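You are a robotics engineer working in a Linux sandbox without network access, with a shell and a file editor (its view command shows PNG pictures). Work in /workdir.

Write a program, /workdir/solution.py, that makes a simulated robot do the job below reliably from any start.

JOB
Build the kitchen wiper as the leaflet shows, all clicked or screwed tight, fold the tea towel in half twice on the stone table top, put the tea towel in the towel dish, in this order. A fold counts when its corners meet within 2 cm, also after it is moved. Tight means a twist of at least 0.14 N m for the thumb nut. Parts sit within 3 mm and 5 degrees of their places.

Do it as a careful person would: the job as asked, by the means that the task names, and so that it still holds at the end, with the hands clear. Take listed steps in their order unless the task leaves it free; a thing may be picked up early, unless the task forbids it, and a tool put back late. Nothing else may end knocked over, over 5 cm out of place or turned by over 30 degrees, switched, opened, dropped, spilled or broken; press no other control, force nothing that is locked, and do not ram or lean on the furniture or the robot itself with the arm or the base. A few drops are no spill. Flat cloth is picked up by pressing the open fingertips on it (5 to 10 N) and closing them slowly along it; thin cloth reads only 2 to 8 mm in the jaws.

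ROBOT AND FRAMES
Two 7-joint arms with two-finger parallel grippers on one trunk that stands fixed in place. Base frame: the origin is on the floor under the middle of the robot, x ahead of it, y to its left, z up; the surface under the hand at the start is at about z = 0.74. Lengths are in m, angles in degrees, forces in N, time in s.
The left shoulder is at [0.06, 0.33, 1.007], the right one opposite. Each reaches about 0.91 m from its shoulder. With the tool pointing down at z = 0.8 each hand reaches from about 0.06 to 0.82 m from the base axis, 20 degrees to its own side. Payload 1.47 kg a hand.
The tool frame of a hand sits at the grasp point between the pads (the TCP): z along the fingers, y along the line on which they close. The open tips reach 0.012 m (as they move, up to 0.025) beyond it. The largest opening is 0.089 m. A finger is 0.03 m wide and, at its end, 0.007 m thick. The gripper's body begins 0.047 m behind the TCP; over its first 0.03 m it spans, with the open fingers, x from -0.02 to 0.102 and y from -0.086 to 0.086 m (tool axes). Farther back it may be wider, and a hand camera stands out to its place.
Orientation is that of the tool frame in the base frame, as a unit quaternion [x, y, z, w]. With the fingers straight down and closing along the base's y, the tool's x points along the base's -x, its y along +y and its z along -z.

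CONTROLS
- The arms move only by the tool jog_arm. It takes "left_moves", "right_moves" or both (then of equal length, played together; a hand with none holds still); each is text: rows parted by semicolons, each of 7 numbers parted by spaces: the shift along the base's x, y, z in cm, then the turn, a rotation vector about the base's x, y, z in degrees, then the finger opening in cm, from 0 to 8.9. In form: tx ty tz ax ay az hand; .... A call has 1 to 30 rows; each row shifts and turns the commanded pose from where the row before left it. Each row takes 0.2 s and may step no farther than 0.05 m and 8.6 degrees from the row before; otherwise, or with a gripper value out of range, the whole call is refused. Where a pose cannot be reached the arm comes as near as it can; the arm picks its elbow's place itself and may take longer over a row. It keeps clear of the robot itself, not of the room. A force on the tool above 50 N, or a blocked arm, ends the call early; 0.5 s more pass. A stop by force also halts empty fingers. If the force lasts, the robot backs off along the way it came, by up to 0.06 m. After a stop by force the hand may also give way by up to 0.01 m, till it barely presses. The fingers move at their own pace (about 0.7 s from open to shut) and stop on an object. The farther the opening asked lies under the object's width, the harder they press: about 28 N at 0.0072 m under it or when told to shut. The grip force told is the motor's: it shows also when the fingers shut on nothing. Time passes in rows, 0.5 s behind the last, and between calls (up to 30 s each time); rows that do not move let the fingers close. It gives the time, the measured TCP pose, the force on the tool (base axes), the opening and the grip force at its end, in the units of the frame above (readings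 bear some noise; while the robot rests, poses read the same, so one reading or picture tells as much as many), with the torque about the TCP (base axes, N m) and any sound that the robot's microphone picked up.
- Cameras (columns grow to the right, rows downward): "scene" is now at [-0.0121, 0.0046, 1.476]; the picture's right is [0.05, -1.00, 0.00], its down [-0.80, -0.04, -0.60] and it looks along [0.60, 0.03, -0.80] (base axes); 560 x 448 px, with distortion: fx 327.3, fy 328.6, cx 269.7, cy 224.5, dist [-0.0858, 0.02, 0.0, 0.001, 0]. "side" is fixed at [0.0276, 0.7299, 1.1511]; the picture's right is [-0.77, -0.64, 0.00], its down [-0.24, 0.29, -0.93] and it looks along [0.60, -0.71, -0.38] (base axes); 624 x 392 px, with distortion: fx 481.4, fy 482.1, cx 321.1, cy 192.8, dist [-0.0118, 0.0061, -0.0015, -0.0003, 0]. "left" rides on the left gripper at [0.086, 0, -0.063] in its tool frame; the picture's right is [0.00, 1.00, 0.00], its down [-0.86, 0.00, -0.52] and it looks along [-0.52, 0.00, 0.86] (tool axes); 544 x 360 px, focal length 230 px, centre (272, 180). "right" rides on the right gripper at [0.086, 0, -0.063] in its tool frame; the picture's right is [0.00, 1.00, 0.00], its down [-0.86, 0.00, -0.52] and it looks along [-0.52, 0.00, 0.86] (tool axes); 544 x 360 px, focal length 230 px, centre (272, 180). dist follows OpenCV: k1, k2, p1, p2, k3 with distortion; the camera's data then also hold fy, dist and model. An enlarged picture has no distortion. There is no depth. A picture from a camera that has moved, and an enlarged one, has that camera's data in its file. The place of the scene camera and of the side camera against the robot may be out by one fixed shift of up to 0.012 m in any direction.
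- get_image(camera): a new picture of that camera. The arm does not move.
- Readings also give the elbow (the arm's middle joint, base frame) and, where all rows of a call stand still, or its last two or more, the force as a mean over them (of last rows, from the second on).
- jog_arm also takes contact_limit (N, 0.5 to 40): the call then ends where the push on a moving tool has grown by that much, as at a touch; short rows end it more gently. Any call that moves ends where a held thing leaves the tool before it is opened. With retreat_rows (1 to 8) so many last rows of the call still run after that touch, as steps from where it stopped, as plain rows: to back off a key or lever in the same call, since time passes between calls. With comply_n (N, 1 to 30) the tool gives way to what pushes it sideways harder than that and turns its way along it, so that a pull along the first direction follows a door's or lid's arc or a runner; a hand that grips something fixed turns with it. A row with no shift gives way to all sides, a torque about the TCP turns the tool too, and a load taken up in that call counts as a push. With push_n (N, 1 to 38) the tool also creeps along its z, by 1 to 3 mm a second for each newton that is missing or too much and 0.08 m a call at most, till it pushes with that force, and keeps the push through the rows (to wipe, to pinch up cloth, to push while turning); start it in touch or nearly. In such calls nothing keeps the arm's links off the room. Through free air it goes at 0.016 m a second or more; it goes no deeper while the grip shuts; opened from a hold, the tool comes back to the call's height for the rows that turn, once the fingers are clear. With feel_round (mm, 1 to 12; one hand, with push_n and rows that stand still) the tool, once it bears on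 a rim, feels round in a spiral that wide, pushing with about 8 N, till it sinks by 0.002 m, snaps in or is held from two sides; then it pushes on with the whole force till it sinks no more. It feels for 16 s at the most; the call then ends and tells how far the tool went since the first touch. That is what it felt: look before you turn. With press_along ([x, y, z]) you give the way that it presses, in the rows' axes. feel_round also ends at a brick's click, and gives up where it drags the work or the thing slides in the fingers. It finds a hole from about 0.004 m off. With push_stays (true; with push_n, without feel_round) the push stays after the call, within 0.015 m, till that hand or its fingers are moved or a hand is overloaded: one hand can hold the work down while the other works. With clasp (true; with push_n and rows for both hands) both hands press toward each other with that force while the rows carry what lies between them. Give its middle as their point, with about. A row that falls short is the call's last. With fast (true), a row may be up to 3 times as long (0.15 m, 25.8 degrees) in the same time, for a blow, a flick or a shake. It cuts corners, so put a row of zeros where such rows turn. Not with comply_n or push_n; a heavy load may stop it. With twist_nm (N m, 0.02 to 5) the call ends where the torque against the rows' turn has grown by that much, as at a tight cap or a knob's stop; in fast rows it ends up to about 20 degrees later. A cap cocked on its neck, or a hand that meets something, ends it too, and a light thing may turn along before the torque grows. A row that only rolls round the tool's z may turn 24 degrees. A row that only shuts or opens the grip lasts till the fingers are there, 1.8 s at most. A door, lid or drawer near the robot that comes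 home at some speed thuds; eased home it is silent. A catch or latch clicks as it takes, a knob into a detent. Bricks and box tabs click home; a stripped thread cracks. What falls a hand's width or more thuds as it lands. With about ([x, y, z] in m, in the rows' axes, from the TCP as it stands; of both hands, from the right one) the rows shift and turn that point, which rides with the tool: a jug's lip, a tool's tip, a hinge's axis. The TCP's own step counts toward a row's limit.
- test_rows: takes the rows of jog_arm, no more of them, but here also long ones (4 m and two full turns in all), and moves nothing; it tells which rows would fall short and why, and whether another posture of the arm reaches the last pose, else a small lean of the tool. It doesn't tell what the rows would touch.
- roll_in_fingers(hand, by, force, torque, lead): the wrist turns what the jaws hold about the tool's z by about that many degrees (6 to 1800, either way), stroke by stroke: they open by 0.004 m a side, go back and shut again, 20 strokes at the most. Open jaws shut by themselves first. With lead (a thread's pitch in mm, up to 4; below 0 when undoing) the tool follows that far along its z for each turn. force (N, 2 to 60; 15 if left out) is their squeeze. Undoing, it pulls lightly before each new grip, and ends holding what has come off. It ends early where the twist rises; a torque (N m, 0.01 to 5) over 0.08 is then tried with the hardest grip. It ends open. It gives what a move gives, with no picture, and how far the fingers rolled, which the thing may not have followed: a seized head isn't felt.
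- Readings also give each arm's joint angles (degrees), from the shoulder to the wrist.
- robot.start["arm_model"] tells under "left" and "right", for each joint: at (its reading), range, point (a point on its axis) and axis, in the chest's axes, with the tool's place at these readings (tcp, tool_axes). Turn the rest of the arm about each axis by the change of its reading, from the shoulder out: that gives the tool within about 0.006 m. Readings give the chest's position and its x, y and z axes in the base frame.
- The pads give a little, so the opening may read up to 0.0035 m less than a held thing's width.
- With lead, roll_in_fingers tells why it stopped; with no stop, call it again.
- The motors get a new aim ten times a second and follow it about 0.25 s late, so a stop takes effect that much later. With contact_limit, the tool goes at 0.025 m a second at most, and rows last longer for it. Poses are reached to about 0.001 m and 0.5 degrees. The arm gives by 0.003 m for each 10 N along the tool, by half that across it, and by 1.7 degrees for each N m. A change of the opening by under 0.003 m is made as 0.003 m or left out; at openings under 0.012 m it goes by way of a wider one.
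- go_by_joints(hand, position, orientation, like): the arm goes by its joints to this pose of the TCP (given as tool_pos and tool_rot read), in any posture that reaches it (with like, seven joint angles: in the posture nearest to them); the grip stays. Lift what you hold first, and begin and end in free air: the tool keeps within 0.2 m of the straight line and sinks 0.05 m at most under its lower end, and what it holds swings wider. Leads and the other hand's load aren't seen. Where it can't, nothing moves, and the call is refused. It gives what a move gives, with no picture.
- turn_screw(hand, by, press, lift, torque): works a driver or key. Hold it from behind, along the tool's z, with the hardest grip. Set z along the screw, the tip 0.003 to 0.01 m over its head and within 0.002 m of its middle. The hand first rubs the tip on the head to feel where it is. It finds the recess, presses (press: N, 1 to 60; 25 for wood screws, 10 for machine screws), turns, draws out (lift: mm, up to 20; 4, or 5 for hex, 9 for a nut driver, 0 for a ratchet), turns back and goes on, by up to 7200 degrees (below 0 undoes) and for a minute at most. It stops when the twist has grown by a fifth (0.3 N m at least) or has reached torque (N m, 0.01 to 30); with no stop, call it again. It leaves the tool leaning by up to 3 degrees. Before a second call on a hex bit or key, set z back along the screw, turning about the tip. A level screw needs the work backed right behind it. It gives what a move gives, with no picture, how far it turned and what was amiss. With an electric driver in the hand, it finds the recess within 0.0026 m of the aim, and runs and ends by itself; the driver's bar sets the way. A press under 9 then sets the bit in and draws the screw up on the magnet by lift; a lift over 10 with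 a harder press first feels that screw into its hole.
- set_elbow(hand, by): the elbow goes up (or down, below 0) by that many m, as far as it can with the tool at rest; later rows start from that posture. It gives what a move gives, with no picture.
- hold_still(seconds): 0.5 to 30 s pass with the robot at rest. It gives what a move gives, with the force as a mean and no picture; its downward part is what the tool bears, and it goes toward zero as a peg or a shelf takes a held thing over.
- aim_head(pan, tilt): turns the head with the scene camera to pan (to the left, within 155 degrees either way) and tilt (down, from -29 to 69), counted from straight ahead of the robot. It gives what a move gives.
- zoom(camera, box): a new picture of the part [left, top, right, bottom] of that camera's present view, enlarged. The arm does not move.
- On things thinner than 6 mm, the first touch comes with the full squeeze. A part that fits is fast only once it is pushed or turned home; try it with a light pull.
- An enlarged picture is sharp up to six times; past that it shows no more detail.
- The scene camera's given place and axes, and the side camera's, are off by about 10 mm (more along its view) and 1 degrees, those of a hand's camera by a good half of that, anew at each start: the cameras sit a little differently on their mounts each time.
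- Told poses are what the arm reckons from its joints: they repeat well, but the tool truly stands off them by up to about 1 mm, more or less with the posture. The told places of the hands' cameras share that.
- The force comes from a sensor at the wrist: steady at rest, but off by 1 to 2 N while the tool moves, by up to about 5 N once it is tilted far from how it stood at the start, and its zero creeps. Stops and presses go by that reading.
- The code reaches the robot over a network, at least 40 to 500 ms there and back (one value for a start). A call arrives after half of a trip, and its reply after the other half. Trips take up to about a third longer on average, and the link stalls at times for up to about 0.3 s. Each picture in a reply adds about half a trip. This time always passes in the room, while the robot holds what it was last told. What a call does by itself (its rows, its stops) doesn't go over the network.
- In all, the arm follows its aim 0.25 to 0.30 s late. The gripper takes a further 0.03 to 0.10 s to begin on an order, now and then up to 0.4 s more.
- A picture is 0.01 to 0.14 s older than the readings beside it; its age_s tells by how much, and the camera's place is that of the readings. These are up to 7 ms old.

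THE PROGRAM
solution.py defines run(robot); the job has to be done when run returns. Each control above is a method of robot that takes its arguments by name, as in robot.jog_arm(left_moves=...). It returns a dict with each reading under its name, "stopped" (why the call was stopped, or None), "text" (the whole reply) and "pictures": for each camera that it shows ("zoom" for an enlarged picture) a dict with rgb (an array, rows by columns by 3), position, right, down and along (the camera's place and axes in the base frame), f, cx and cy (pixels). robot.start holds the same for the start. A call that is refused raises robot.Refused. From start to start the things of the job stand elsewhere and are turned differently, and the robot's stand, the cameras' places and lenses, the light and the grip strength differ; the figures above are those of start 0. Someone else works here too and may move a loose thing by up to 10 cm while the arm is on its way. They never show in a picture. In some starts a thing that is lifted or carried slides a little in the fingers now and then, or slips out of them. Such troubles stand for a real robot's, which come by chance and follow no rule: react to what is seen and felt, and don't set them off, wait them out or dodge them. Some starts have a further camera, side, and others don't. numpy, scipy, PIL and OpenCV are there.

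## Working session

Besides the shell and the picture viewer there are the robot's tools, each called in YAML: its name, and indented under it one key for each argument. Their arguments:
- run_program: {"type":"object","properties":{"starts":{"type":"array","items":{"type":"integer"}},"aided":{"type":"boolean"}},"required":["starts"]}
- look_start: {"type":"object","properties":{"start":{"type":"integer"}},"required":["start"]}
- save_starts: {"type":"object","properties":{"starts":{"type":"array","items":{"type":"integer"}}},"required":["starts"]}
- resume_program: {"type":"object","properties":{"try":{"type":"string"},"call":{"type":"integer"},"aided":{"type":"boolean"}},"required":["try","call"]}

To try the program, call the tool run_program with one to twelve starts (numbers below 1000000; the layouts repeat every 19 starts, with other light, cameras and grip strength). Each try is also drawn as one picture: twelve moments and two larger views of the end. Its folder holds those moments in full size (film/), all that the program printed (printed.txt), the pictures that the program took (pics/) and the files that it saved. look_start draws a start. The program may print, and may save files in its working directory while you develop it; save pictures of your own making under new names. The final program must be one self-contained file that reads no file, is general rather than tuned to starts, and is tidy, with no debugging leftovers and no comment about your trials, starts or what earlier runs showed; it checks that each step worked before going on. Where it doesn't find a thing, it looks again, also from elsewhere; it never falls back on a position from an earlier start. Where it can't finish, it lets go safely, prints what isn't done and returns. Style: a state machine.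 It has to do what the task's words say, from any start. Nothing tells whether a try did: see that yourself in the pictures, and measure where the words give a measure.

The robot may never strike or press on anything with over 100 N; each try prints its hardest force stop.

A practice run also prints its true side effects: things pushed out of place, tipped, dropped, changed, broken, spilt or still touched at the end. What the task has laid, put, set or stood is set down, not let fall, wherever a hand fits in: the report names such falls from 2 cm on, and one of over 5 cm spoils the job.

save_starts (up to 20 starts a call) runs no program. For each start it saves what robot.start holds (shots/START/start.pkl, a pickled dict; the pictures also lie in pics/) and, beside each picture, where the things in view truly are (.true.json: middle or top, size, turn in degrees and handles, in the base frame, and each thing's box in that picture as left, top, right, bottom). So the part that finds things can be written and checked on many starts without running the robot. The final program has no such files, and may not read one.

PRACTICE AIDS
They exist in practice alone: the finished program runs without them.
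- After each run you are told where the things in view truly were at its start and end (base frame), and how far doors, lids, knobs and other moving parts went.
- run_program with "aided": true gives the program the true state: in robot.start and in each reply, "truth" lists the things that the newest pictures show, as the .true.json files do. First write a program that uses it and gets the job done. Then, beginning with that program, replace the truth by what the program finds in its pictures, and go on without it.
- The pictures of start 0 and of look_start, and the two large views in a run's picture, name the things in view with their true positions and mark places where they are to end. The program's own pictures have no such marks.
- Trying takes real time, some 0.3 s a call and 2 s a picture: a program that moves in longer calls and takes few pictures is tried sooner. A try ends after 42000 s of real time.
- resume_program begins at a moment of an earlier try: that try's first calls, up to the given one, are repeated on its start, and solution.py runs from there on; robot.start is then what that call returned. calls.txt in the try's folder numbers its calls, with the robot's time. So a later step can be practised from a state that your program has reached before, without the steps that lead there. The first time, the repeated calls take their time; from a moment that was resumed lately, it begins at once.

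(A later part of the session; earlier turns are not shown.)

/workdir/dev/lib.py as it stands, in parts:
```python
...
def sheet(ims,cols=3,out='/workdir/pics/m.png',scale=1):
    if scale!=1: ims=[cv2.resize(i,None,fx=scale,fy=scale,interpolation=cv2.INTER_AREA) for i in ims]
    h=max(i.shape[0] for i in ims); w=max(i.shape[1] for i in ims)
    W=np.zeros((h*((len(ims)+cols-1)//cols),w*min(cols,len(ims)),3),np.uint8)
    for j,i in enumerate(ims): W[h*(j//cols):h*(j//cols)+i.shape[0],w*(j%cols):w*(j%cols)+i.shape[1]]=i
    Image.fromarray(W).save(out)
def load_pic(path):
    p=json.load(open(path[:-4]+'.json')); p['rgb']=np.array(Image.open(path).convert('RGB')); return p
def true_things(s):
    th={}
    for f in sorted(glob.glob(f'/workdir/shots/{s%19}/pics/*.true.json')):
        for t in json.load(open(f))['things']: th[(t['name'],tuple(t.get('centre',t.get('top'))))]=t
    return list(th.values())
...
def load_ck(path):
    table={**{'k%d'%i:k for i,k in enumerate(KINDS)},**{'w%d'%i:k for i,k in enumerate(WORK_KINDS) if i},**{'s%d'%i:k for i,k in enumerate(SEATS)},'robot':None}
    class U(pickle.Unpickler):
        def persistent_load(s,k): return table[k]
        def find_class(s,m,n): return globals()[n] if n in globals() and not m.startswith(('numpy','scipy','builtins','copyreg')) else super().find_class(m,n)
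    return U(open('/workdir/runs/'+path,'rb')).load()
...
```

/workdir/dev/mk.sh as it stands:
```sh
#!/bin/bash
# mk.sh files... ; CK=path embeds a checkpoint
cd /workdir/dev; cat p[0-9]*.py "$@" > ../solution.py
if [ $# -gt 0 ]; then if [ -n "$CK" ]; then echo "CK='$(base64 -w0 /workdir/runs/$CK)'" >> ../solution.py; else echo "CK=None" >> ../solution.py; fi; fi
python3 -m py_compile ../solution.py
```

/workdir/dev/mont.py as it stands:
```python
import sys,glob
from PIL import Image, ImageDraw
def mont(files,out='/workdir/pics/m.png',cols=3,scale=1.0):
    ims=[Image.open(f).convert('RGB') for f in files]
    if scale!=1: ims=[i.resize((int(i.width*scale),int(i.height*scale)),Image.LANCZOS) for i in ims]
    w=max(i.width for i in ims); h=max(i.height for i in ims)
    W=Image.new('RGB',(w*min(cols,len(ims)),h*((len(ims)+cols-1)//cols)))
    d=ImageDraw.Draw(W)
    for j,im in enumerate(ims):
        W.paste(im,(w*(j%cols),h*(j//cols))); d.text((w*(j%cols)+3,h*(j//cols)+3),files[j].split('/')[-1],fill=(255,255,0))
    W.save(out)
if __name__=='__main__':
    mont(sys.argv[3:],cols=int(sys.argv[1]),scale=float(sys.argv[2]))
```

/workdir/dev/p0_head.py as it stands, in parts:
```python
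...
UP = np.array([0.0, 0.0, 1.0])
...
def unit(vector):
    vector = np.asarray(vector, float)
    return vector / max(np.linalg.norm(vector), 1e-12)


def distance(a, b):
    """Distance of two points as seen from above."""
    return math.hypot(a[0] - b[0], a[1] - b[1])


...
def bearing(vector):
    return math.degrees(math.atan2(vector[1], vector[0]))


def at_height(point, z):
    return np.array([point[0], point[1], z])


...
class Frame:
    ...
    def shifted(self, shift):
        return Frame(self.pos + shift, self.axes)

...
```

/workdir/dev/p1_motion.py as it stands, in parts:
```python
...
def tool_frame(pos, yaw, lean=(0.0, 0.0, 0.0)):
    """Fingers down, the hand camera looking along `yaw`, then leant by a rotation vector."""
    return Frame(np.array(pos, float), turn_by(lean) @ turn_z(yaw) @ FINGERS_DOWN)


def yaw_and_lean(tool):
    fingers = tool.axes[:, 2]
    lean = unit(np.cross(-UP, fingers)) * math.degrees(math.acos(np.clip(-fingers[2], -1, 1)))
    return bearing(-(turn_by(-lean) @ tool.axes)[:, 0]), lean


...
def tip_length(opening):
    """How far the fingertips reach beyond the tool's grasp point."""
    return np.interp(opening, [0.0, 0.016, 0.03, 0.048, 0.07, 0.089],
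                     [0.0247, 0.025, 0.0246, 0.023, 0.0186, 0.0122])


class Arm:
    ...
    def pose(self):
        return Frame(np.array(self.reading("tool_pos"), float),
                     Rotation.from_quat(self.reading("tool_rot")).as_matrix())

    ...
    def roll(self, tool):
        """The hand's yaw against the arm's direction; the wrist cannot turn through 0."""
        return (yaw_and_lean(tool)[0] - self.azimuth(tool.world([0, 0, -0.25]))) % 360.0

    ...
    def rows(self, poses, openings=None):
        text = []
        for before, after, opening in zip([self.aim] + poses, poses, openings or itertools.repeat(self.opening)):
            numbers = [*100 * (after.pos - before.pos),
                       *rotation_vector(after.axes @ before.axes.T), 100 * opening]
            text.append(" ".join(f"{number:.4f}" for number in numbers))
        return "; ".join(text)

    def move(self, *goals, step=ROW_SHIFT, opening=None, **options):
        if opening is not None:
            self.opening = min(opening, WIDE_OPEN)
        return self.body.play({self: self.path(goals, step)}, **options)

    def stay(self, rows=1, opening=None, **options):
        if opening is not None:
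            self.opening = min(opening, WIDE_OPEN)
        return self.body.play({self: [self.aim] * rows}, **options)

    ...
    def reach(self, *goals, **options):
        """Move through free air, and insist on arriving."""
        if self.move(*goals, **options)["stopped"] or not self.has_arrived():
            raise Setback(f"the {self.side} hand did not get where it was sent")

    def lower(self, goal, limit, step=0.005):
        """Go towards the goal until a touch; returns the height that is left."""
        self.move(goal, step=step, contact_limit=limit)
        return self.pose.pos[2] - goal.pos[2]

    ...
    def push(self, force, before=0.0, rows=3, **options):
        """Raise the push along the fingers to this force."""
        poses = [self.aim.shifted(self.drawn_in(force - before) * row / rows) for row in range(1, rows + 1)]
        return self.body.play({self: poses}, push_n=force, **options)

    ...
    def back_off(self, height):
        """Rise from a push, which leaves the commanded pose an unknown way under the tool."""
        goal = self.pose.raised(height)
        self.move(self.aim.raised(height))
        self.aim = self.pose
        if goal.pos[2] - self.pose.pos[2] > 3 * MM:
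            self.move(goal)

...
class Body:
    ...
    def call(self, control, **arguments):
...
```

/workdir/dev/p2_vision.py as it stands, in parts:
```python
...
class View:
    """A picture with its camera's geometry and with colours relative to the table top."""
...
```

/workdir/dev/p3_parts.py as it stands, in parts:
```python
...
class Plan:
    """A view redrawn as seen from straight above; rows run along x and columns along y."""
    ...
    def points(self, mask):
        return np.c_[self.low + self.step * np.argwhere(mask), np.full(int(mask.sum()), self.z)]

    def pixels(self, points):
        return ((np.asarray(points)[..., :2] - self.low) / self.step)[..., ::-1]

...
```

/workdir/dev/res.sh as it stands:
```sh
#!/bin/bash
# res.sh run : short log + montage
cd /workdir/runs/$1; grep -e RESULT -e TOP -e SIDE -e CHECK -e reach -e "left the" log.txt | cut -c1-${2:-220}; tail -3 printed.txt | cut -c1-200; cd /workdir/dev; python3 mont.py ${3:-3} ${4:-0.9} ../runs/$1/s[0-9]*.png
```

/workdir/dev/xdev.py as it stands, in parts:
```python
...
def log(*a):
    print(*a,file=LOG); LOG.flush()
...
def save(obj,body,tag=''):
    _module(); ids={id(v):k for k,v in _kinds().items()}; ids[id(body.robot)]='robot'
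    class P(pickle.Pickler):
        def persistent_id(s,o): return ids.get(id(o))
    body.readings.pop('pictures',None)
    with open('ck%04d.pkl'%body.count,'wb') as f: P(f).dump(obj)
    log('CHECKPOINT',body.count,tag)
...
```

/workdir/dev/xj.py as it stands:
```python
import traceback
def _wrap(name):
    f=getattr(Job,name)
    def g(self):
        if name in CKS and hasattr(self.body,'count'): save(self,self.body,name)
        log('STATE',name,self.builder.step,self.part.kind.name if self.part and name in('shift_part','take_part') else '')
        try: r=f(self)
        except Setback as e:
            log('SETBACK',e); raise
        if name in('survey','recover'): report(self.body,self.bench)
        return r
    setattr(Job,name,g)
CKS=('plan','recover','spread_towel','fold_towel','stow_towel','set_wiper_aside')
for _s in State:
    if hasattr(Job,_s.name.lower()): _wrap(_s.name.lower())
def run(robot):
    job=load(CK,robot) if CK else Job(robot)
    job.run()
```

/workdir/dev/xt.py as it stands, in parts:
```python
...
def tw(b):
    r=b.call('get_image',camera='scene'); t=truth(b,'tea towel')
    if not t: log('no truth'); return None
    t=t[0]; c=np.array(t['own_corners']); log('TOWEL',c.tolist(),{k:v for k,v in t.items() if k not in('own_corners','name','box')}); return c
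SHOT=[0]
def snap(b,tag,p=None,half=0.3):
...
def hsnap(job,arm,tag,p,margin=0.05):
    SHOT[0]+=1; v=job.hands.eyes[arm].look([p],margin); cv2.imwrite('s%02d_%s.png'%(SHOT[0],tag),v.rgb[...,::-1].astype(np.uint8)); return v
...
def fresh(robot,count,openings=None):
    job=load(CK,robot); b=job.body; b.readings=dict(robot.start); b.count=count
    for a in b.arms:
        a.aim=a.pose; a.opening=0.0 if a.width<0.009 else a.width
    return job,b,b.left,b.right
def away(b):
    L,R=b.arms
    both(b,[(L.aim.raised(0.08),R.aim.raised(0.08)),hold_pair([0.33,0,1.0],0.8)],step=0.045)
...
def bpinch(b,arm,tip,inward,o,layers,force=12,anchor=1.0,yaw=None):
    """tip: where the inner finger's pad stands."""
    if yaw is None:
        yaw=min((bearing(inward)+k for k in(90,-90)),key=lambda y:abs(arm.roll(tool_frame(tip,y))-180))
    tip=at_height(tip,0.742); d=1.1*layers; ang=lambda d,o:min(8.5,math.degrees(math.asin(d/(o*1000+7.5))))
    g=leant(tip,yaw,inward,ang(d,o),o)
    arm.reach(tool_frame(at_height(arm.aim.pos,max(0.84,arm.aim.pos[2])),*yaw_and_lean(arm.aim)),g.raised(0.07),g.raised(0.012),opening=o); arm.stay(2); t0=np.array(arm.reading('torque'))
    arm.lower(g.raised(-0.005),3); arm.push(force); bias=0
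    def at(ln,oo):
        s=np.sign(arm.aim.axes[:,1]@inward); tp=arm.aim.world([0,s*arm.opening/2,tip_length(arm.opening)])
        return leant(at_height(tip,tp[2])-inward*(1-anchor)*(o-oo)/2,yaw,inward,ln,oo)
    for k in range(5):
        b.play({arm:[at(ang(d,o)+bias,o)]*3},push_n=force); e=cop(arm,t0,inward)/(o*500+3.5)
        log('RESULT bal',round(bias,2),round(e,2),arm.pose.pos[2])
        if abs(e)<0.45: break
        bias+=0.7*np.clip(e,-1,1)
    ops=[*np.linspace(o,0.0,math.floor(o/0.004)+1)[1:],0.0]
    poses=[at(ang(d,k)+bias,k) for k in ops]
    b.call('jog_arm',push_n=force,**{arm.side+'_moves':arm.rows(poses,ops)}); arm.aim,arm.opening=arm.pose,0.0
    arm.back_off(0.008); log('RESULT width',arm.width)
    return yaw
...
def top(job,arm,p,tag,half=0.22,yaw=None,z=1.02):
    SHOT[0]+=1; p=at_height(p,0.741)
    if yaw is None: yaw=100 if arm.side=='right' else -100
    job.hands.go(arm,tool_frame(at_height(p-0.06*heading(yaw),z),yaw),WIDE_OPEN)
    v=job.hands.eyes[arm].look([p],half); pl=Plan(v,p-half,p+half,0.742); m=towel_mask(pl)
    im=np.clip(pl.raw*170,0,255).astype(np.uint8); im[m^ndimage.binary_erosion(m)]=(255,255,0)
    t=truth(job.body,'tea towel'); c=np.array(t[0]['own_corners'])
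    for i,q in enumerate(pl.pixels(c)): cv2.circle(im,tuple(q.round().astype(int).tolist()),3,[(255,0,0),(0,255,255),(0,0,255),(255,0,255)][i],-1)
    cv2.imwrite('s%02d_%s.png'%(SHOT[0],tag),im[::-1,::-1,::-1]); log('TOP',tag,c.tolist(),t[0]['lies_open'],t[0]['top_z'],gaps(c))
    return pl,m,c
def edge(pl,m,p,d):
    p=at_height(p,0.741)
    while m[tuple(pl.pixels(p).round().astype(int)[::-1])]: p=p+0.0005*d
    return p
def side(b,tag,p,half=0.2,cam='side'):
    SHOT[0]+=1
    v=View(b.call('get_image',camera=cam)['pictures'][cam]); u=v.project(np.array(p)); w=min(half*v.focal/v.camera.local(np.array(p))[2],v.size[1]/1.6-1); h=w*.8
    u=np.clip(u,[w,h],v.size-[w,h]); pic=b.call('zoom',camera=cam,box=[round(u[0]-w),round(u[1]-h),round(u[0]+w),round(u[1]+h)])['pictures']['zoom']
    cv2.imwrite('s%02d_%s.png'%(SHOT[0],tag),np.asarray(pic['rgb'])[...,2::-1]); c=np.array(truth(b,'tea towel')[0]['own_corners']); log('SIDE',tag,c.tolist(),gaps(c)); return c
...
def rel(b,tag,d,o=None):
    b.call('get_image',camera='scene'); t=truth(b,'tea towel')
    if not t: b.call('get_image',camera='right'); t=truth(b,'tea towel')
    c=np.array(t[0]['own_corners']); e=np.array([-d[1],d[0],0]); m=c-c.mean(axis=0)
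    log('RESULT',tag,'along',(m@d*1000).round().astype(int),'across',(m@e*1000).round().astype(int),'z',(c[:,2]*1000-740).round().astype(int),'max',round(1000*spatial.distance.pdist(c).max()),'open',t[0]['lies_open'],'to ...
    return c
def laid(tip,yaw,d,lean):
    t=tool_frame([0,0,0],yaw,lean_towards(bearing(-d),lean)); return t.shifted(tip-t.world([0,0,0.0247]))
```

```bash
cd /workdir/dev; cat > t_tw1.py <<'EOF'
from lib import *
ims=[]
for s in range(19):
    ds=sorted(glob.glob(f'/workdir/runs/02[1-5]_start{s}')+glob.glob(f'/workdir/runs/00[4-7]_start{s}'))
    T=true_things(s); t=[t for t in T if t['name']=='tea towel'][0]; c=np.array(t['own_corners']); m=np.array(t['centre'])
    best=None
    for f in sorted(glob.glob(ds[-1]+'/pics/0[0-6]*_zoom.png')):
        v=View(load_pic(f),opening=0.089)
        pl=Plan(v,m-0.18,m+0.18,0.745,0.001)
        sc=pl.seen[30:-30,30:-30].mean()-0.5*distance(v.camera.pos,m)
        if best is None or sc>best[0]: best=(sc,pl,f)
    pl=best[1]; im=np.clip(pl.raw*230,0,255).astype(np.uint8)
    for i,q in enumerate(pl.pixels(c)): cv2.circle(im,tuple(q.round().astype(int).tolist()),4,[(255,0,0),(0,255,255),(0,0,255),(255,0,255)][i],-1)
    im=np.ascontiguousarray(im[::-1,::-1]); cv2.putText(im,'%d %.2f %s'%(s,t['lies_open'],(c[:,2]*1000-740).round().astype(int)),(4,14),0,0.5,(255,0,0),1); ims.append(im)
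sheet(ims,5)
EOF
python3 t_tw1.py
```

```text
Traceback (most recent call last):
  File "/workdir/dev/t_tw1.py", line 12, in <module>
    pl=best[1]; im=np.clip(pl.raw*230,0,255).astype(np.uint8)
       ~~~~^^^
TypeError: 'NoneType' object is not subscriptable
```

View /workdir/pics/m.png

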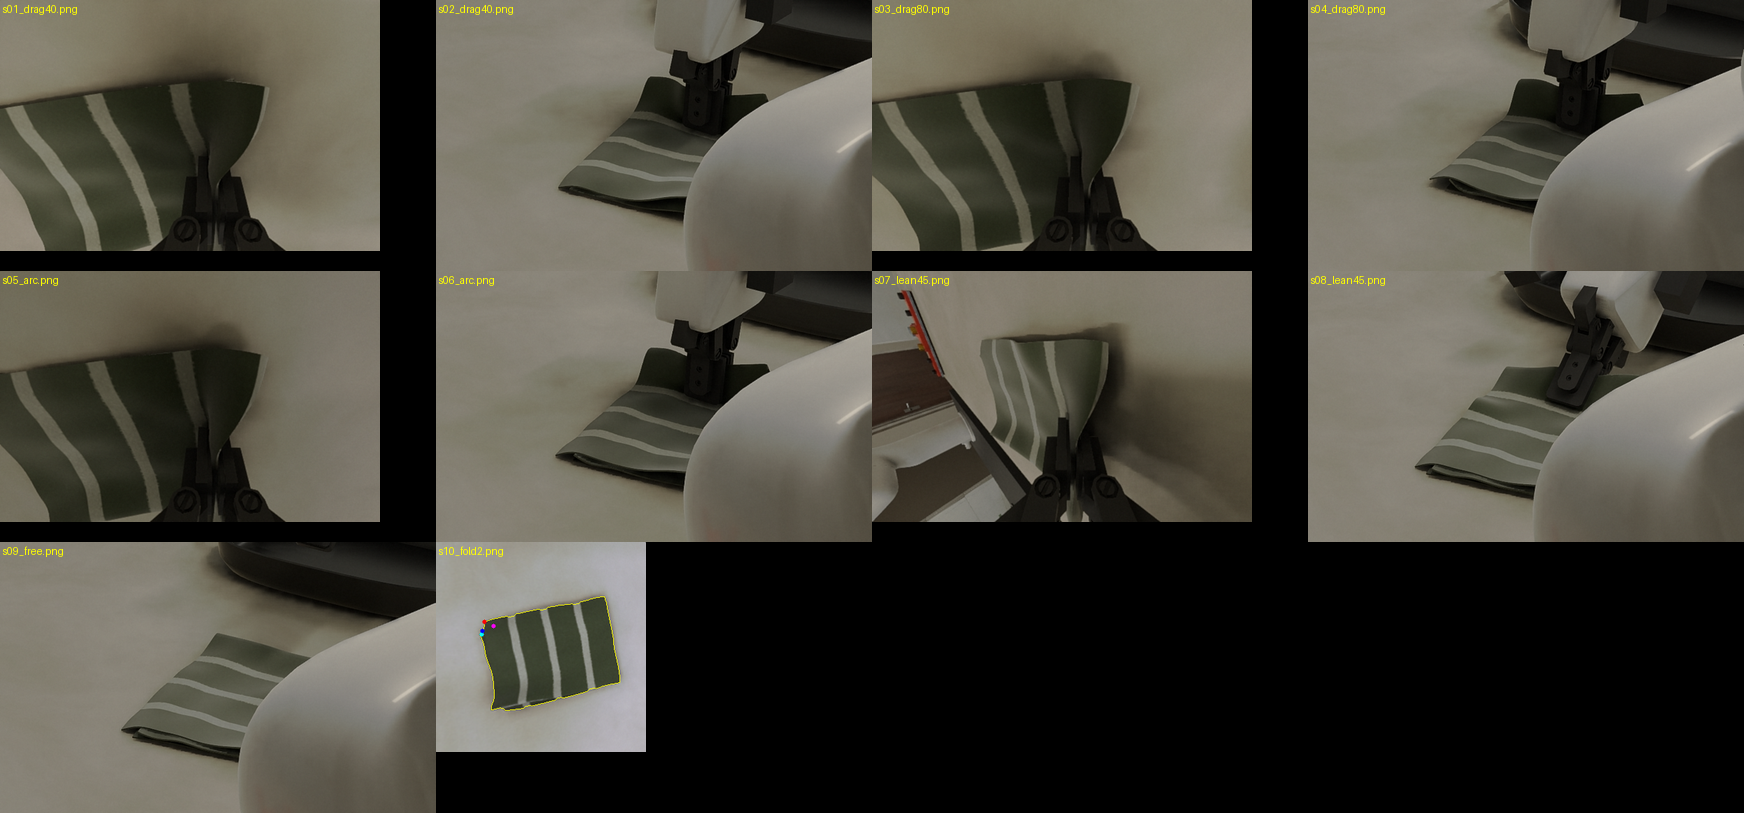

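```bash
cd /workdir/dev; sed -i "s#for f in sorted(glob.glob(ds\[-1\]+'/pics/0\[0-6\]\*_zoom.png')):#for f in sorted(max((glob.glob(d+'/pics/0[0-6]*_zoom.png') for d in ds),key=len)):#" t_tw1.py; python3 t_tw1.py && echo ok
```

```text
ok
```

View /workdir/pics/m.png

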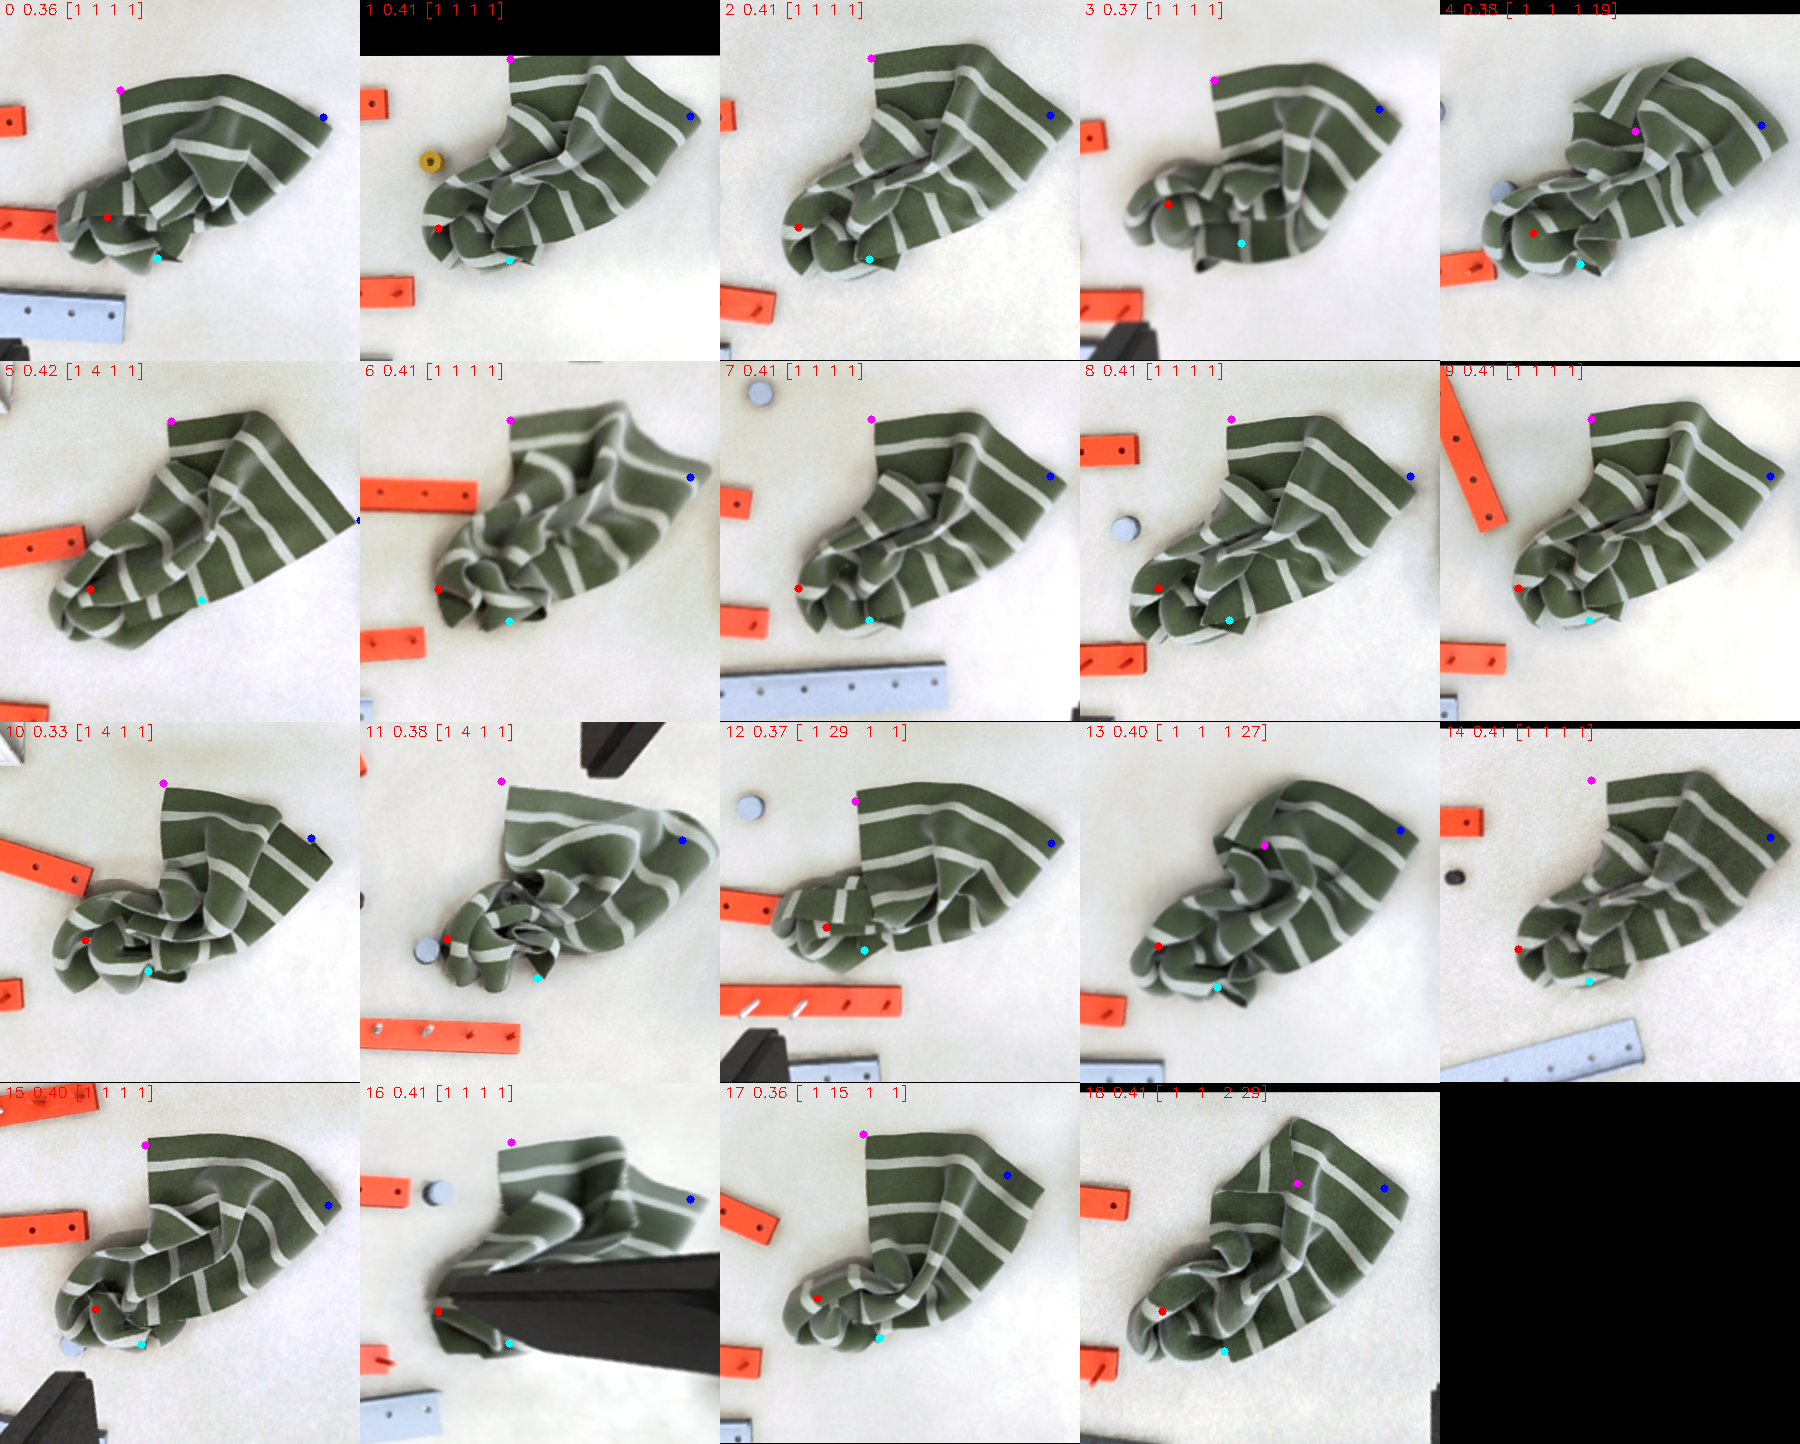

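```bash
cd /workdir/dev; cat > t_k.py <<'EOF'
from lib import *
for s in range(19):
    T=true_things(s); t=[t for t in T if t['name']=='tea towel'][0]; tab=[t for t in T if 'stone' in t['name']][0]['top']
    d=[t for t in T if 'dish' in t['name']][0]
    c=np.array(t['own_corners'])
    lf=''
    for p in sorted(glob.glob(f'/workdir/runs/02[1-5]_start{s}/ck*.pkl'))[-1:]:
        try:
            j=load_ck(p[len('/workdir/runs/'):]); L=j.bench.leaflet; lf=(L.foot.pos[:2].round(2).tolist(),round(L.foot.yaw),round(L.slope,2))
        except Exception as e: lf=str(e)[:20]
    print(s,'front %.2f y %.2f'%(tab[0]-0.35,tab[1]),'dish',d['top'][:2],d['yaw'],d.get('size'),'c2',c[2,:2],'c3',c[3,:2],lf)
print([t for t in true_things(0) if 'dish' in t['name']])
EOF
python3 t_k.py
```

```text
0 front 0.34 y -0.05 dish [0.526, -0.503] -99.0 [0.164, 0.23] c2 [ 0.627 -0.311] c3 [ 0.654 -0.108] ([0.8, 0.22], -3, np.float64(0.59))
1 front 0.44 y -0.05 dish [0.683, -0.496] -88.0 [0.164, 0.23] c2 [ 0.759 -0.336] c3 [ 0.816 -0.156] ([0.83, 0.18], 8, np.float64(0.58))
2 front 0.34 y -0.05 dish [0.607, -0.492] -104.0 [0.164, 0.23] c2 [ 0.659 -0.336] c3 [ 0.716 -0.157] ([0.82, 0.18], 1, np.float64(0.59))
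3 front 0.29 y 0.00 dish [0.527, -0.444] -98.0 [0.164, 0.23] c2 [ 0.62  -0.236] c3 [ 0.649 -0.071] ([0.76, 0.26], -2, np.float64(0.59))
4 front 0.39 y 0.00 dish [0.697, -0.456] -106.0 [0.164, 0.23] c2 [ 0.709 -0.267] c3 [ 0.703 -0.141] ([0.85, 0.26], 3, np.float64(0.58))
5 front 0.29 y -0.05 dish [0.6, -0.483] -89.0 [0.164, 0.23] c2 [ 0.633 -0.351] c3 [ 0.732 -0.162] ([0.75, 0.22], -4, np.float64(0.59))
6 front 0.24 y 0.00 dish [0.483, -0.445] -84.0 [0.164, 0.23] c2 [ 0.559 -0.286] c3 [ 0.616 -0.106] ([0.71, 0.26], -4, np.float64(0.58))
7 front 0.34 y -0.15 dish [0.607, -0.598] -81.0 [0.164, 0.23] c2 [ 0.659 -0.436] c3 [ 0.716 -0.257] ([0.79, 0.14], -3, np.float64(0.58))
8 front 0.34 y 0.05 dish [0.633, -0.375] -99.0 [0.164, 0.23] c2 [ 0.659 -0.236] c3 [ 0.716 -0.057] ([0.79, 0.33], 0, np.float64(0.59))
9 front 0.39 y -0.15 dish [0.63, -0.602] -74.0 [0.164, 0.23] c2 [ 0.709 -0.436] c3 [ 0.766 -0.257] ([0.81, 0.17], 4, np.float64(0.59))
10 front 0.34 y -0.05 dish [0.664, -0.504] -104.0 [0.164, 0.23] c2 [ 0.67  -0.309] c3 [ 0.725 -0.161] ([0.74, 0.21], -1, np.float64(0.6))
11 front 0.24 y 0.00 dish [0.476, -0.46] -110.0 [0.164, 0.23] c2 [ 0.569 -0.274] c3 [ 0.628 -0.093] ([0.71, 0.18], -2, np.float64(0.59))
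12 front 0.34 y -0.05 dish [0.555, -0.493] -86.0 [0.164, 0.23] c2 [ 0.641 -0.301] c3 [ 0.683 -0.105] ([0.82, 0.23], -3, np.float64(0.58))
13 front 0.39 y -0.05 dish [0.592, -0.456] -92.0 [0.164, 0.23] c2 [ 0.702 -0.298] c3 [ 0.687 -0.162] ([0.86, 0.12], 0, np.float64(0.59))
14 front 0.39 y 0.05 dish [0.616, -0.408] -95.0 [0.164, 0.23] c2 [ 0.709 -0.236] c3 [ 0.766 -0.057] ([0.88, 0.25], 1, np.float64(0.57))
15 front 0.29 y 0.00 dish [0.515, -0.453] -107.0 [0.164, 0.23] c2 [ 0.613 -0.257] c3 [ 0.673 -0.074] ([0.76, 0.24], 2, np.float64(0.58))
16 front 0.29 y 0.00 dish [0.495, -0.45] -111.0 [0.164, 0.23] c2 [ 0.609 -0.286] c3 [ 0.666 -0.107] ([0.76, 0.27], -5, np.float64(0.59))
17 front 0.39 y -0.05 dish [0.659, -0.486] -77.0 [0.164, 0.23] c2 [ 0.71  -0.285] c3 [ 0.751 -0.141] ([0.87, 0.27], -3, np.float64(0.59))
18 front 0.29 y 0.00 dish [0.569, -0.433] -93.0 [0.164, 0.23] c2 [ 0.634 -0.244] c3 [ 0.639 -0.157] 
[{'name': 'towel dish', 'top': [0.526, -0.503, 0.744], 'size': [0.164, 0.23], 'yaw': -99.0}]
```

```bash
cd /workdir/dev; cat > xe.py <<'EOF'
def run(robot):
    job,b,L,R=fresh(robot,631)
    pl,m,c=top(job,R,(0.41,-0.135),'start',0.15)
    pts=pl.points(m); mid=pts.mean(axis=0); d=np.r_[np.linalg.eigh(np.cov(pts[:,:2].T))[1][:,1],0]; d*=-np.sign(d[1]); yaw=bearing(d)-90
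    e=edge(pl,m,mid,d); rel(b,'start',d)
    o=0.045; inner=e-0.028*d
    def at(o,z): return tool_frame(at_height(inner+d*o/2,z+tip_length(o)),yaw)
    job.hands.go(R,at(o,0.79),o); R.lower(at(o,0.735),2); z=R.pose.pos[2]-tip_length(o); log('RESULT touch',z); side(b,'touch',at_height(e,0.75),0.1)
    ops=[*np.linspace(o,0.0,10)[1:],0.0]
    b.call('jog_arm',right_moves=R.rows([at(k,z) for k in ops],ops)); R.aim=R.pose; R.opening=0.0; log('RESULT width',R.width)
    rel(b,'gripped',d); side(b,'gripped',at_height(e,0.75),0.1); hsnap(job,R,'gripped',R.pose.pos-0.03*UP,0.08)
    p0=at_height(inner,0.74)-0.19*d
    def go(pts,step=0.012): R.reach(*[laid(p0+s*d+h*UP,yaw,d,ln) for s,h,ln in pts],step=step)
    go([(0.13,0.12,0),(0.07,0.2,0),(0,0.2,0)]); R.stay(4); rel(b,'hang',d); side(b,'hang',R.pose.pos-0.1*UP,0.15)
    go([(0,0.17,0),(0.12,0.08,10),(0.2,0.008,25)]); rel(b,'laid',d)
    R.stay(2,opening=0.016); R.reach(R.aim.shifted(0.02*d+0.04*UP),R.aim.shifted(0.02*d+0.1*UP)); rel(b,'free',d); side(b,'free',at_height(R.pose.pos-0.1*d,0.75),0.13)
    top(job,R,p0+0.13*d,'fold2',0.15)
EOF
CK=026_start6/ck0470.pkl ./mk.sh xdev.py xj.py xt.py xe.py
```

```text
(no output)
```

resume_program:
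  try: "045_start6"
  call: 631
  aided: true

```text
start 6: the program ran to its end; ended at 1045 s after 26 calls; force stops 0; side effects: none; picture: runs/046_start6/film.png
truly, at the start (base frame, m): wiper head middle [0.381, 0.098, 0.757], turned 94.0 degrees; rubber strip middle [0.311, 0.15, 0.746], turned -90.0 degrees; clamp bar middle [0.536, 0.048, 0.744], turned 89.0 degrees; wiper handle middle [0.462, 0.379, 0.754], turned -92.0 degrees; black button middle [0.578, 0.269, 0.745], turned -177.0 degrees; black button middle [0.315, 0.471, 0.745], turned 37.0 degrees; black button middle [0.312, 0.308, 0.745], turned 93.0 degrees; black button middle [0.659, 0.348, 0.745], turned -73.0 degrees; thumb nut middle [0.661, 0.491, 0.746], turned 47.0 degrees; thumb nut middle [0.298, 0.386, 0.746], turned -62.0 degrees; grip pad middle [0.251, 0.221, 0.745], turned -22.0 degrees; grip pad middle [0.521, 0.232, 0.745], turned 87.0 degrees; hanging eyelet middle [0.622, 0.299, 0.749], turned 33.0 degrees; tea towel middle [0.495, -0.135, 0.755], its own corners [[0.447, -0.034, 0.741], [0.415, -0.105, 0.741], [0.559, -0.286, 0.741], [0.616, -0.106, 0.741]], 41% lying open; stone table top top [0.59, 0.0, 0.74], turned -90.0 degrees; towel dish top [0.483, -0.445, 0.744], turned -84.0 degrees
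truly, at the end (base frame, m): wiper head middle [0.377, 0.402, 0.757], turned 179.0 degrees; rubber strip middle [0.377, 0.398, 0.753], turned -1.0 degrees; clamp bar middle [0.377, 0.402, 0.755], turned 179.0 degrees; wiper handle middle [0.378, 0.495, 0.755], turned 0.0 degrees; black button middle [0.445, 0.4, 0.765], turned -128.0 degrees; black button middle [0.485, 0.399, 0.765], turned 45.0 degrees; black button middle [0.309, 0.403, 0.765], turned 159.0 degrees; black button middle [0.269, 0.404, 0.765], turned -45.0 degrees; thumb nut middle [0.401, 0.401, 0.77], turned 77.0 degrees; thumb nut middle [0.353, 0.402, 0.77], turned -17.0 degrees; grip pad middle [0.379, 0.539, 0.769], turned 68.0 degrees; grip pad middle [0.378, 0.503, 0.769], turned 156.0 degrees; hanging eyelet middle [0.379, 0.587, 0.756], turned 102.0 degrees; tea towel middle [0.427, -0.131, 0.748], its own corners [[0.514, -0.072, 0.741], [0.456, -0.024, 0.746], [0.467, -0.026, 0.741], [0.483, -0.101, 0.741]], 28% lying open; stone table top top [0.59, 0.0, 0.74], turned -90.0 degrees; towel dish top [0.483, -0.445, 0.744], turned -84.0 degrees
```

```bash
cd /workdir/dev; ./res.sh 046_start6 220 4 0.7; cat >> xt.py <<'EOF'
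def stroke(b,pin,pp,arm,p,q,force=2.5,hold=10):
    d=unit(at_height(q-p,0))
    def yaw_for(a,p,away): return min((bearing(d)+90,bearing(d)-90),key=lambda y:abs(a.roll(tool_frame(p,y))-180))
    for a,x in((pin,pp),(arm,p)):
        y=yaw_for(a,x,0); a.reach(tool_frame(at_height(a.aim.pos,max(0.83,a.aim.pos[2])),*yaw_and_lean(a.aim)),tool_frame(at_height(x,0.83),y),tool_frame(at_height(x,0.785),y),opening=0.0)
        a.lower(tool_frame(at_height(x,0.758),y),2)
        a.push(hold if a is pin else force,**({'push_stays':True} if a is pin else {}))
    r=arm.move(arm.aim.shifted(at_height(q-p,0)),step=0.006,push_n=force); log('RESULT stroke',arm.force,pin.force,r['stopped'])
    arm.back_off(0.03); pin.back_off(0.03)
EOF
cat > xe.py <<'EOF'
def sides(c): log('RESULT sides',[round(1000*distance(c[i],c[(i+1)%4])) for i in range(4)],[round(1000*distance(c[i],c[i+2])) for i in range(2)])
def run(robot):
    job,b,L,R=fresh(robot,524)
    c=snap(b,'start',(0.5,0,0.74),0.22); sides(c)
    d=unit(at_height(c[3]-c[1],0)); stroke(b,R,c[3]-0.3*d,L,c[3]-0.06*d,c[3]+0.035*d); away(b)
    c=snap(b,'diag3',(0.5,0,0.74),0.22); sides(c)
    d=unit(at_height(c[2]-c[0],0)); stroke(b,L,c[2]-0.3*d,R,c[2]-0.06*d,c[2]+0.03*d); away(b)
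    c=snap(b,'diag2',(0.5,0,0.74),0.22); sides(c)
    d=unit(at_height(c[2]-c[3],0)); i=unit(at_height(c[0]-c[3],0))*0.017; stroke(b,L,c[3]+0.02*d+i,R,c[2]-0.05*d+i,c[2]+0.015*d+i); away(b)
    c=snap(b,'edge',(0.5,0,0.74),0.22); sides(c)
    top(job,R,c.mean(axis=0),'flat',0.22,z=1.08); save(job,b,'flat')
EOF
CK=026_start6/ck0470.pkl ./mk.sh xdev.py xj.py xt.py xe.py
```

```text
TOP start [[0.456, -0.039, 0.741], [0.438, -0.035, 0.747], [0.443, -0.036, 0.741], [0.45, -0.052, 0.741]] 0.27 0.768 c0-c3 0.014 c1-c2 0.008 c0-c1 0.019 c2-c3 0.017
RESULT start along [ 1 -8 -5 12] across [ 9 -7 -2  0] z [1 7 1 1] max 22 open 0.27 top 0.768 
RESULT touch 0.7447333333333334
SIDE touch [[0.456, -0.04, 0.741], [0.438, -0.035, 0.747], [0.443, -0.036, 0.741], [0.45, -0.052, 0.741]] c0-c3 0.013 c1-c2 0.008 c0-c1 0.020 c2-c3 0.017
RESULT width 0.0043
RESULT gripped along [ 25 -16 -13   4] across [ 22 -11  -7  -4] z [1 7 1 1] max 53 open 0.26 top 0.78 
SIDE gripped [[0.486, -0.051, 0.741], [0.443, -0.021, 0.747], [0.448, -0.022, 0.741], [0.456, -0.038, 0.741]] c0-c3 0.033 c1-c2 0.008 c0-c1 0.053 c2-c3 0.018
RESULT hang along [-20  -1  12   9] across [ 26 -16  -8  -2] z [95 24 28 45] max 85 open 0.09 top 0.966 
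SIDE hang [[0.482, 0.026, 0.836], [0.447, -0.002, 0.764], [0.459, -0.012, 0.768], [0.464, -0.009, 0.785]] c0-c3 0.064 c1-c2 0.016 c0-c1 0.085 c2-c3 0.018
RESULT laid along [ 27 -38 -33  44] across [ 29 -14  -4 -10] z [1 6 1 1] max 82 open 0.26 top 0.776 
RESULT free along [ 25 -37 -32  44] across [ 28 -14  -4 -10] z [1 6 1 1] max 82 open 0.28 top 0.773 
SIDE free [[0.514, -0.072, 0.741], [0.456, -0.024, 0.746], [0.467, -0.026, 0.741], [0.483, -0.101, 0.741]] c0-c3 0.042 c1-c2 0.012 c0-c1 0.075 c2-c3 0.077
TOP fold2 [[0.514, -0.072, 0.741], [0.456, -0.024, 0.746], [0.467, -0.026, 0.741], [0.483, -0.101, 0.741]] 0.28 0.773 c0-c3 0.042 c1-c2 0.012 c0-c1 0.075 c2-c3 0.077
```

View /workdir/pics/m.png

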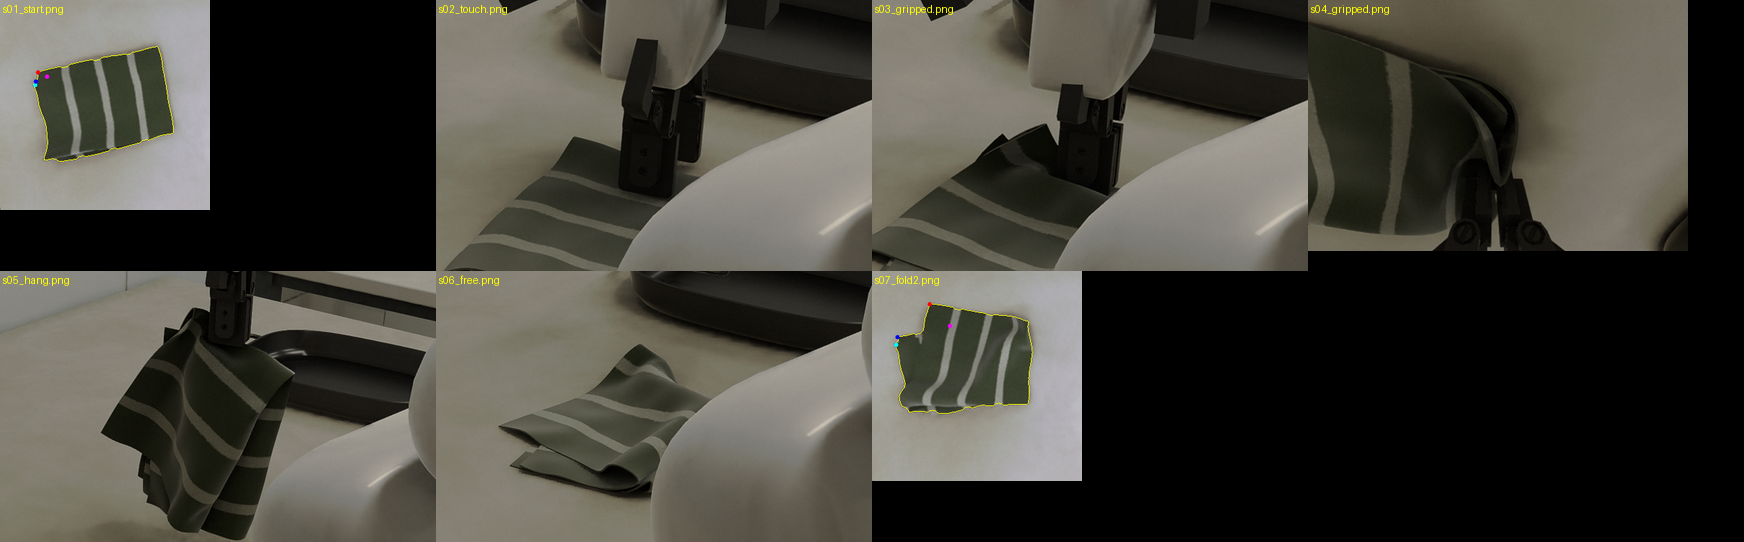

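resume_program:
  try: "032_start6"
  call: 524
  aided: true

```text
start 6: the program crashed; ended at 864 s after 17 calls; force stops 0; side effects: none; picture: runs/047_start6/film.png
truly, at the start (base frame, m): wiper head middle [0.381, 0.098, 0.757], turned 94.0 degrees; rubber strip middle [0.311, 0.15, 0.746], turned -90.0 degrees; clamp bar middle [0.536, 0.048, 0.744], turned 89.0 degrees; wiper handle middle [0.462, 0.379, 0.754], turned -92.0 degrees; black button middle [0.578, 0.269, 0.745], turned -177.0 degrees; black button middle [0.315, 0.471, 0.745], turned 37.0 degrees; black button middle [0.312, 0.308, 0.745], turned 93.0 degrees; black button middle [0.659, 0.348, 0.745], turned -73.0 degrees; thumb nut middle [0.661, 0.491, 0.746], turned 47.0 degrees; thumb nut middle [0.298, 0.386, 0.746], turned -62.0 degrees; grip pad middle [0.251, 0.221, 0.745], turned -22.0 degrees; grip pad middle [0.521, 0.232, 0.745], turned 87.0 degrees; hanging eyelet middle [0.622, 0.299, 0.749], turned 33.0 degrees; tea towel middle [0.495, -0.135, 0.755], its own corners [[0.447, -0.034, 0.741], [0.415, -0.105, 0.741], [0.559, -0.286, 0.741], [0.616, -0.106, 0.741]], 41% lying open; stone table top top [0.59, 0.0, 0.74], turned -90.0 degrees; towel dish top [0.483, -0.445, 0.744], turned -84.0 degrees
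truly, at the end (base frame, m): wiper head middle [0.377, 0.402, 0.757], turned 179.0 degrees; rubber strip middle [0.377, 0.398, 0.753], turned -1.0 degrees; clamp bar middle [0.377, 0.402, 0.755], turned 179.0 degrees; wiper handle middle [0.378, 0.495, 0.755], turned 0.0 degrees; black button middle [0.445, 0.4, 0.765], turned -128.0 degrees; black button middle [0.485, 0.399, 0.765], turned 45.0 degrees; black button middle [0.309, 0.403, 0.765], turned 159.0 degrees; black button middle [0.269, 0.404, 0.765], turned -45.0 degrees; thumb nut middle [0.401, 0.401, 0.77], turned 77.0 degrees; thumb nut middle [0.353, 0.402, 0.77], turned -17.0 degrees; grip pad middle [0.379, 0.539, 0.769], turned 68.0 degrees; grip pad middle [0.378, 0.503, 0.769], turned 156.0 degrees; hanging eyelet middle [0.379, 0.587, 0.756], turned 102.0 degrees; tea towel middle [0.576, 0.063, 0.742], its own corners [[0.424, 0.201, 0.741], [0.388, -0.049, 0.742], [0.725, -0.07, 0.741], [0.736, 0.146, 0.741]], 90% lying open; stone table top top [0.59, 0.0, 0.74], turned -90.0 degrees; towel dish top [0.483, -0.445, 0.744], turned -84.0 degrees
Traceback (most recent call last):
  File "solution.py", line 2217, in run
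    d=unit(at_height(c[2]-c[0],0)); stroke(b,L,c[2]-0.3*d,R,c[2]-0.06*d,c[2]+0.03*d); away(b)
                                    ~~~~~~^^^^^^^^^^^^^^^^^^^^^^^^^^^^^^^^^^^^^^^^^^
  File "solution.py", line 2206, in stroke
    y=yaw_for(a,x,0); a.reach(tool_frame(at_height(a.aim.pos,max(0.83,a.aim.pos[2])),*yaw_and_lean(a.aim)),tool_frame(at_height(x,0.83),y),tool_frame(at_height(x,0.785),y),opening=0.0)
                      ~~~~~~~^^^^^^^^^^^^^^^^^^^^^^^^^^^^^^^^^^^^^^^^^^^^^^^^^^^^^^^^^^^^^^^^^^^^^^^^^^^^^^^^^^^^^^^^^^^^^^^^^^^^^^^^^^^^^^^^^^^^^^^^^^^^^^^^^^^^^^^^^^^^^^^^^^^^^^^^^^^
  File "solution.py", line 233, in reach
    raise Setback(f"the {self.side} hand did not get where it was sent")
<run_path>.Setback: the left hand did not get where it was sent
```

```bash
cd /workdir/dev; cut -c1-260 ../runs/047_start6/log.txt | grep -v -e get_image -e ' zoom '; python3 mont.py 3 0.8 ../runs/047_start6/s0*.png
```

```text
TOWEL start [[0.357, 0.178, 0.741], [0.33, -0.073, 0.742], [0.667, -0.116, 0.741], [0.691, 0.111, 0.741]] {'centre': [0.516, 0.03, 0.742], 'corners': [[0.691, 0.111, 0.741], [0.357, 0.178, 0.741], [0.33, -0.073, 0.742], [0.667, -0.116, 0.741]], 'top_z': 0.754,
RESULT sides [252, 340, 228, 341] [427, 405]
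527 t834.2 jog_ r 30  [ 0.4237 -0.0248  0.7862] y-63.0 l0.4 F [0.1 0.3 0.5] Tz 0.0 g 0.0 22.4 
528 t836.1 jog_ r 6 {'contact_limit': 2} [ 0.4237 -0.0255  0.7662] y-63.0 l0.1 F [-0.2  0.2  0.8] Tz 0.01 g 0.0 23.4 stopped in row 6 (right hand): TOUCH
529 t837.4 jog_ r 3 {'push_n': 10, 'push_stays': True} [ 0.4244 -0.0251  0.7659] y-62.9 l0.2 F [-1.  -1.7 11.3] Tz 0.0 g 0.0 22.7 
530 t843.5 jog_ l 24  [0.6398 0.0839 0.7882] y117.1 l0.1 F [ 0.6 -0.1  1.1] Tz -0.01 g 0.0 22.8 
531 t845.4 jog_ l 6 {'contact_limit': 2} [0.6374 0.084  0.7662] y117.2 l0.1 F [ 0.2 -0.1  0.4] Tz 0.0 g 0.0 22.7 stopped in row 6 (left hand): TOUCH
532 t846.6 jog_ l 3 {'push_n': 2.5} [0.6378 0.0836 0.766 ] y117.2 l0.0 F [-0.7  0.3  4.4] Tz 0.0 g 0.0 22.3 
533 t850.5 jog_ l 16 {'push_n': 2.5} [0.7181 0.122  0.7664] y116.9 l0.8 F [-7.8 -3.9  4.9] Tz -0.01 g 0.0 22.6 
RESULT stroke [-7.8 -3.9  4.9] [5.  2.7 8.2] None
534 t851.4 jog_ l 1  [0.7179 0.1241 0.7911] y117.2 l0.7 F [-4.4 -2.9 -1.1] Tz 0.08 g 0.0 22.9 
535 t852.3 jog_ l 1  [0.7187 0.1222 0.7986] y116.7 l0.8 F [-4.6 -2.3 -0.8] Tz 0.07 g 0.0 22.4 
536 t853.1 jog_ r 1  [ 0.4224 -0.0273  0.7886] y-63.1 l0.3 F [-0.1 -0.1  0.1] Tz 0.0 g 0.0 23.5 
537 t854.0 jog_ r 1  [ 0.4284 -0.023   0.7959] y-63.1 l1.0 F [-0.1  0.2  0.1] Tz 0.0 g 0.0 22.6 
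538 t859.9 jog_ l 28  [0.3637 0.382  0.9957] y-101.8 l0.6 F [ 0.5 -0.4 -0.4] Tz 0.0 g 0.0 23.2 right hand out of reach, approached as far as the arm can: row 26 (row 26: joint 2, 7 at its end (1 is at the shoulder); short by 0.012 m and 5.0 degrees)
538 t859.9 jog_ r 28  [ 0.3402 -0.3584  0.9875] y73.7 l0.3 F [0.  0.  0.1] Tz 0.0 g 0.0 22.8 right hand out of reach, approached as far as the arm can: row 26 (row 26: joint 2, 7 at its end (1 is at the shoulder); short by 0.012 m and 5.0 degrees)
TOWEL diag3 [[0.424, 0.201, 0.741], [0.388, -0.049, 0.742], [0.725, -0.07, 0.741], [0.736, 0.146, 0.741]] {'centre': [0.576, 0.063, 0.742], 'corners': [[0.732, 0.173, 0.749], [0.424, 0.201, 0.741], [0.388, -0.049, 0.742], [0.725, -0.07, 0.741]], 'top_z': 0.761
RESULT sides [253, 338, 216, 317] [405, 399]
541 t864.4 jog_ l 13  [0.5354 0.1132 0.7808] y-143.7 l1.0 F [0.6 0.1 0.2] Tz 0.0 g 0.0 23.1 
```

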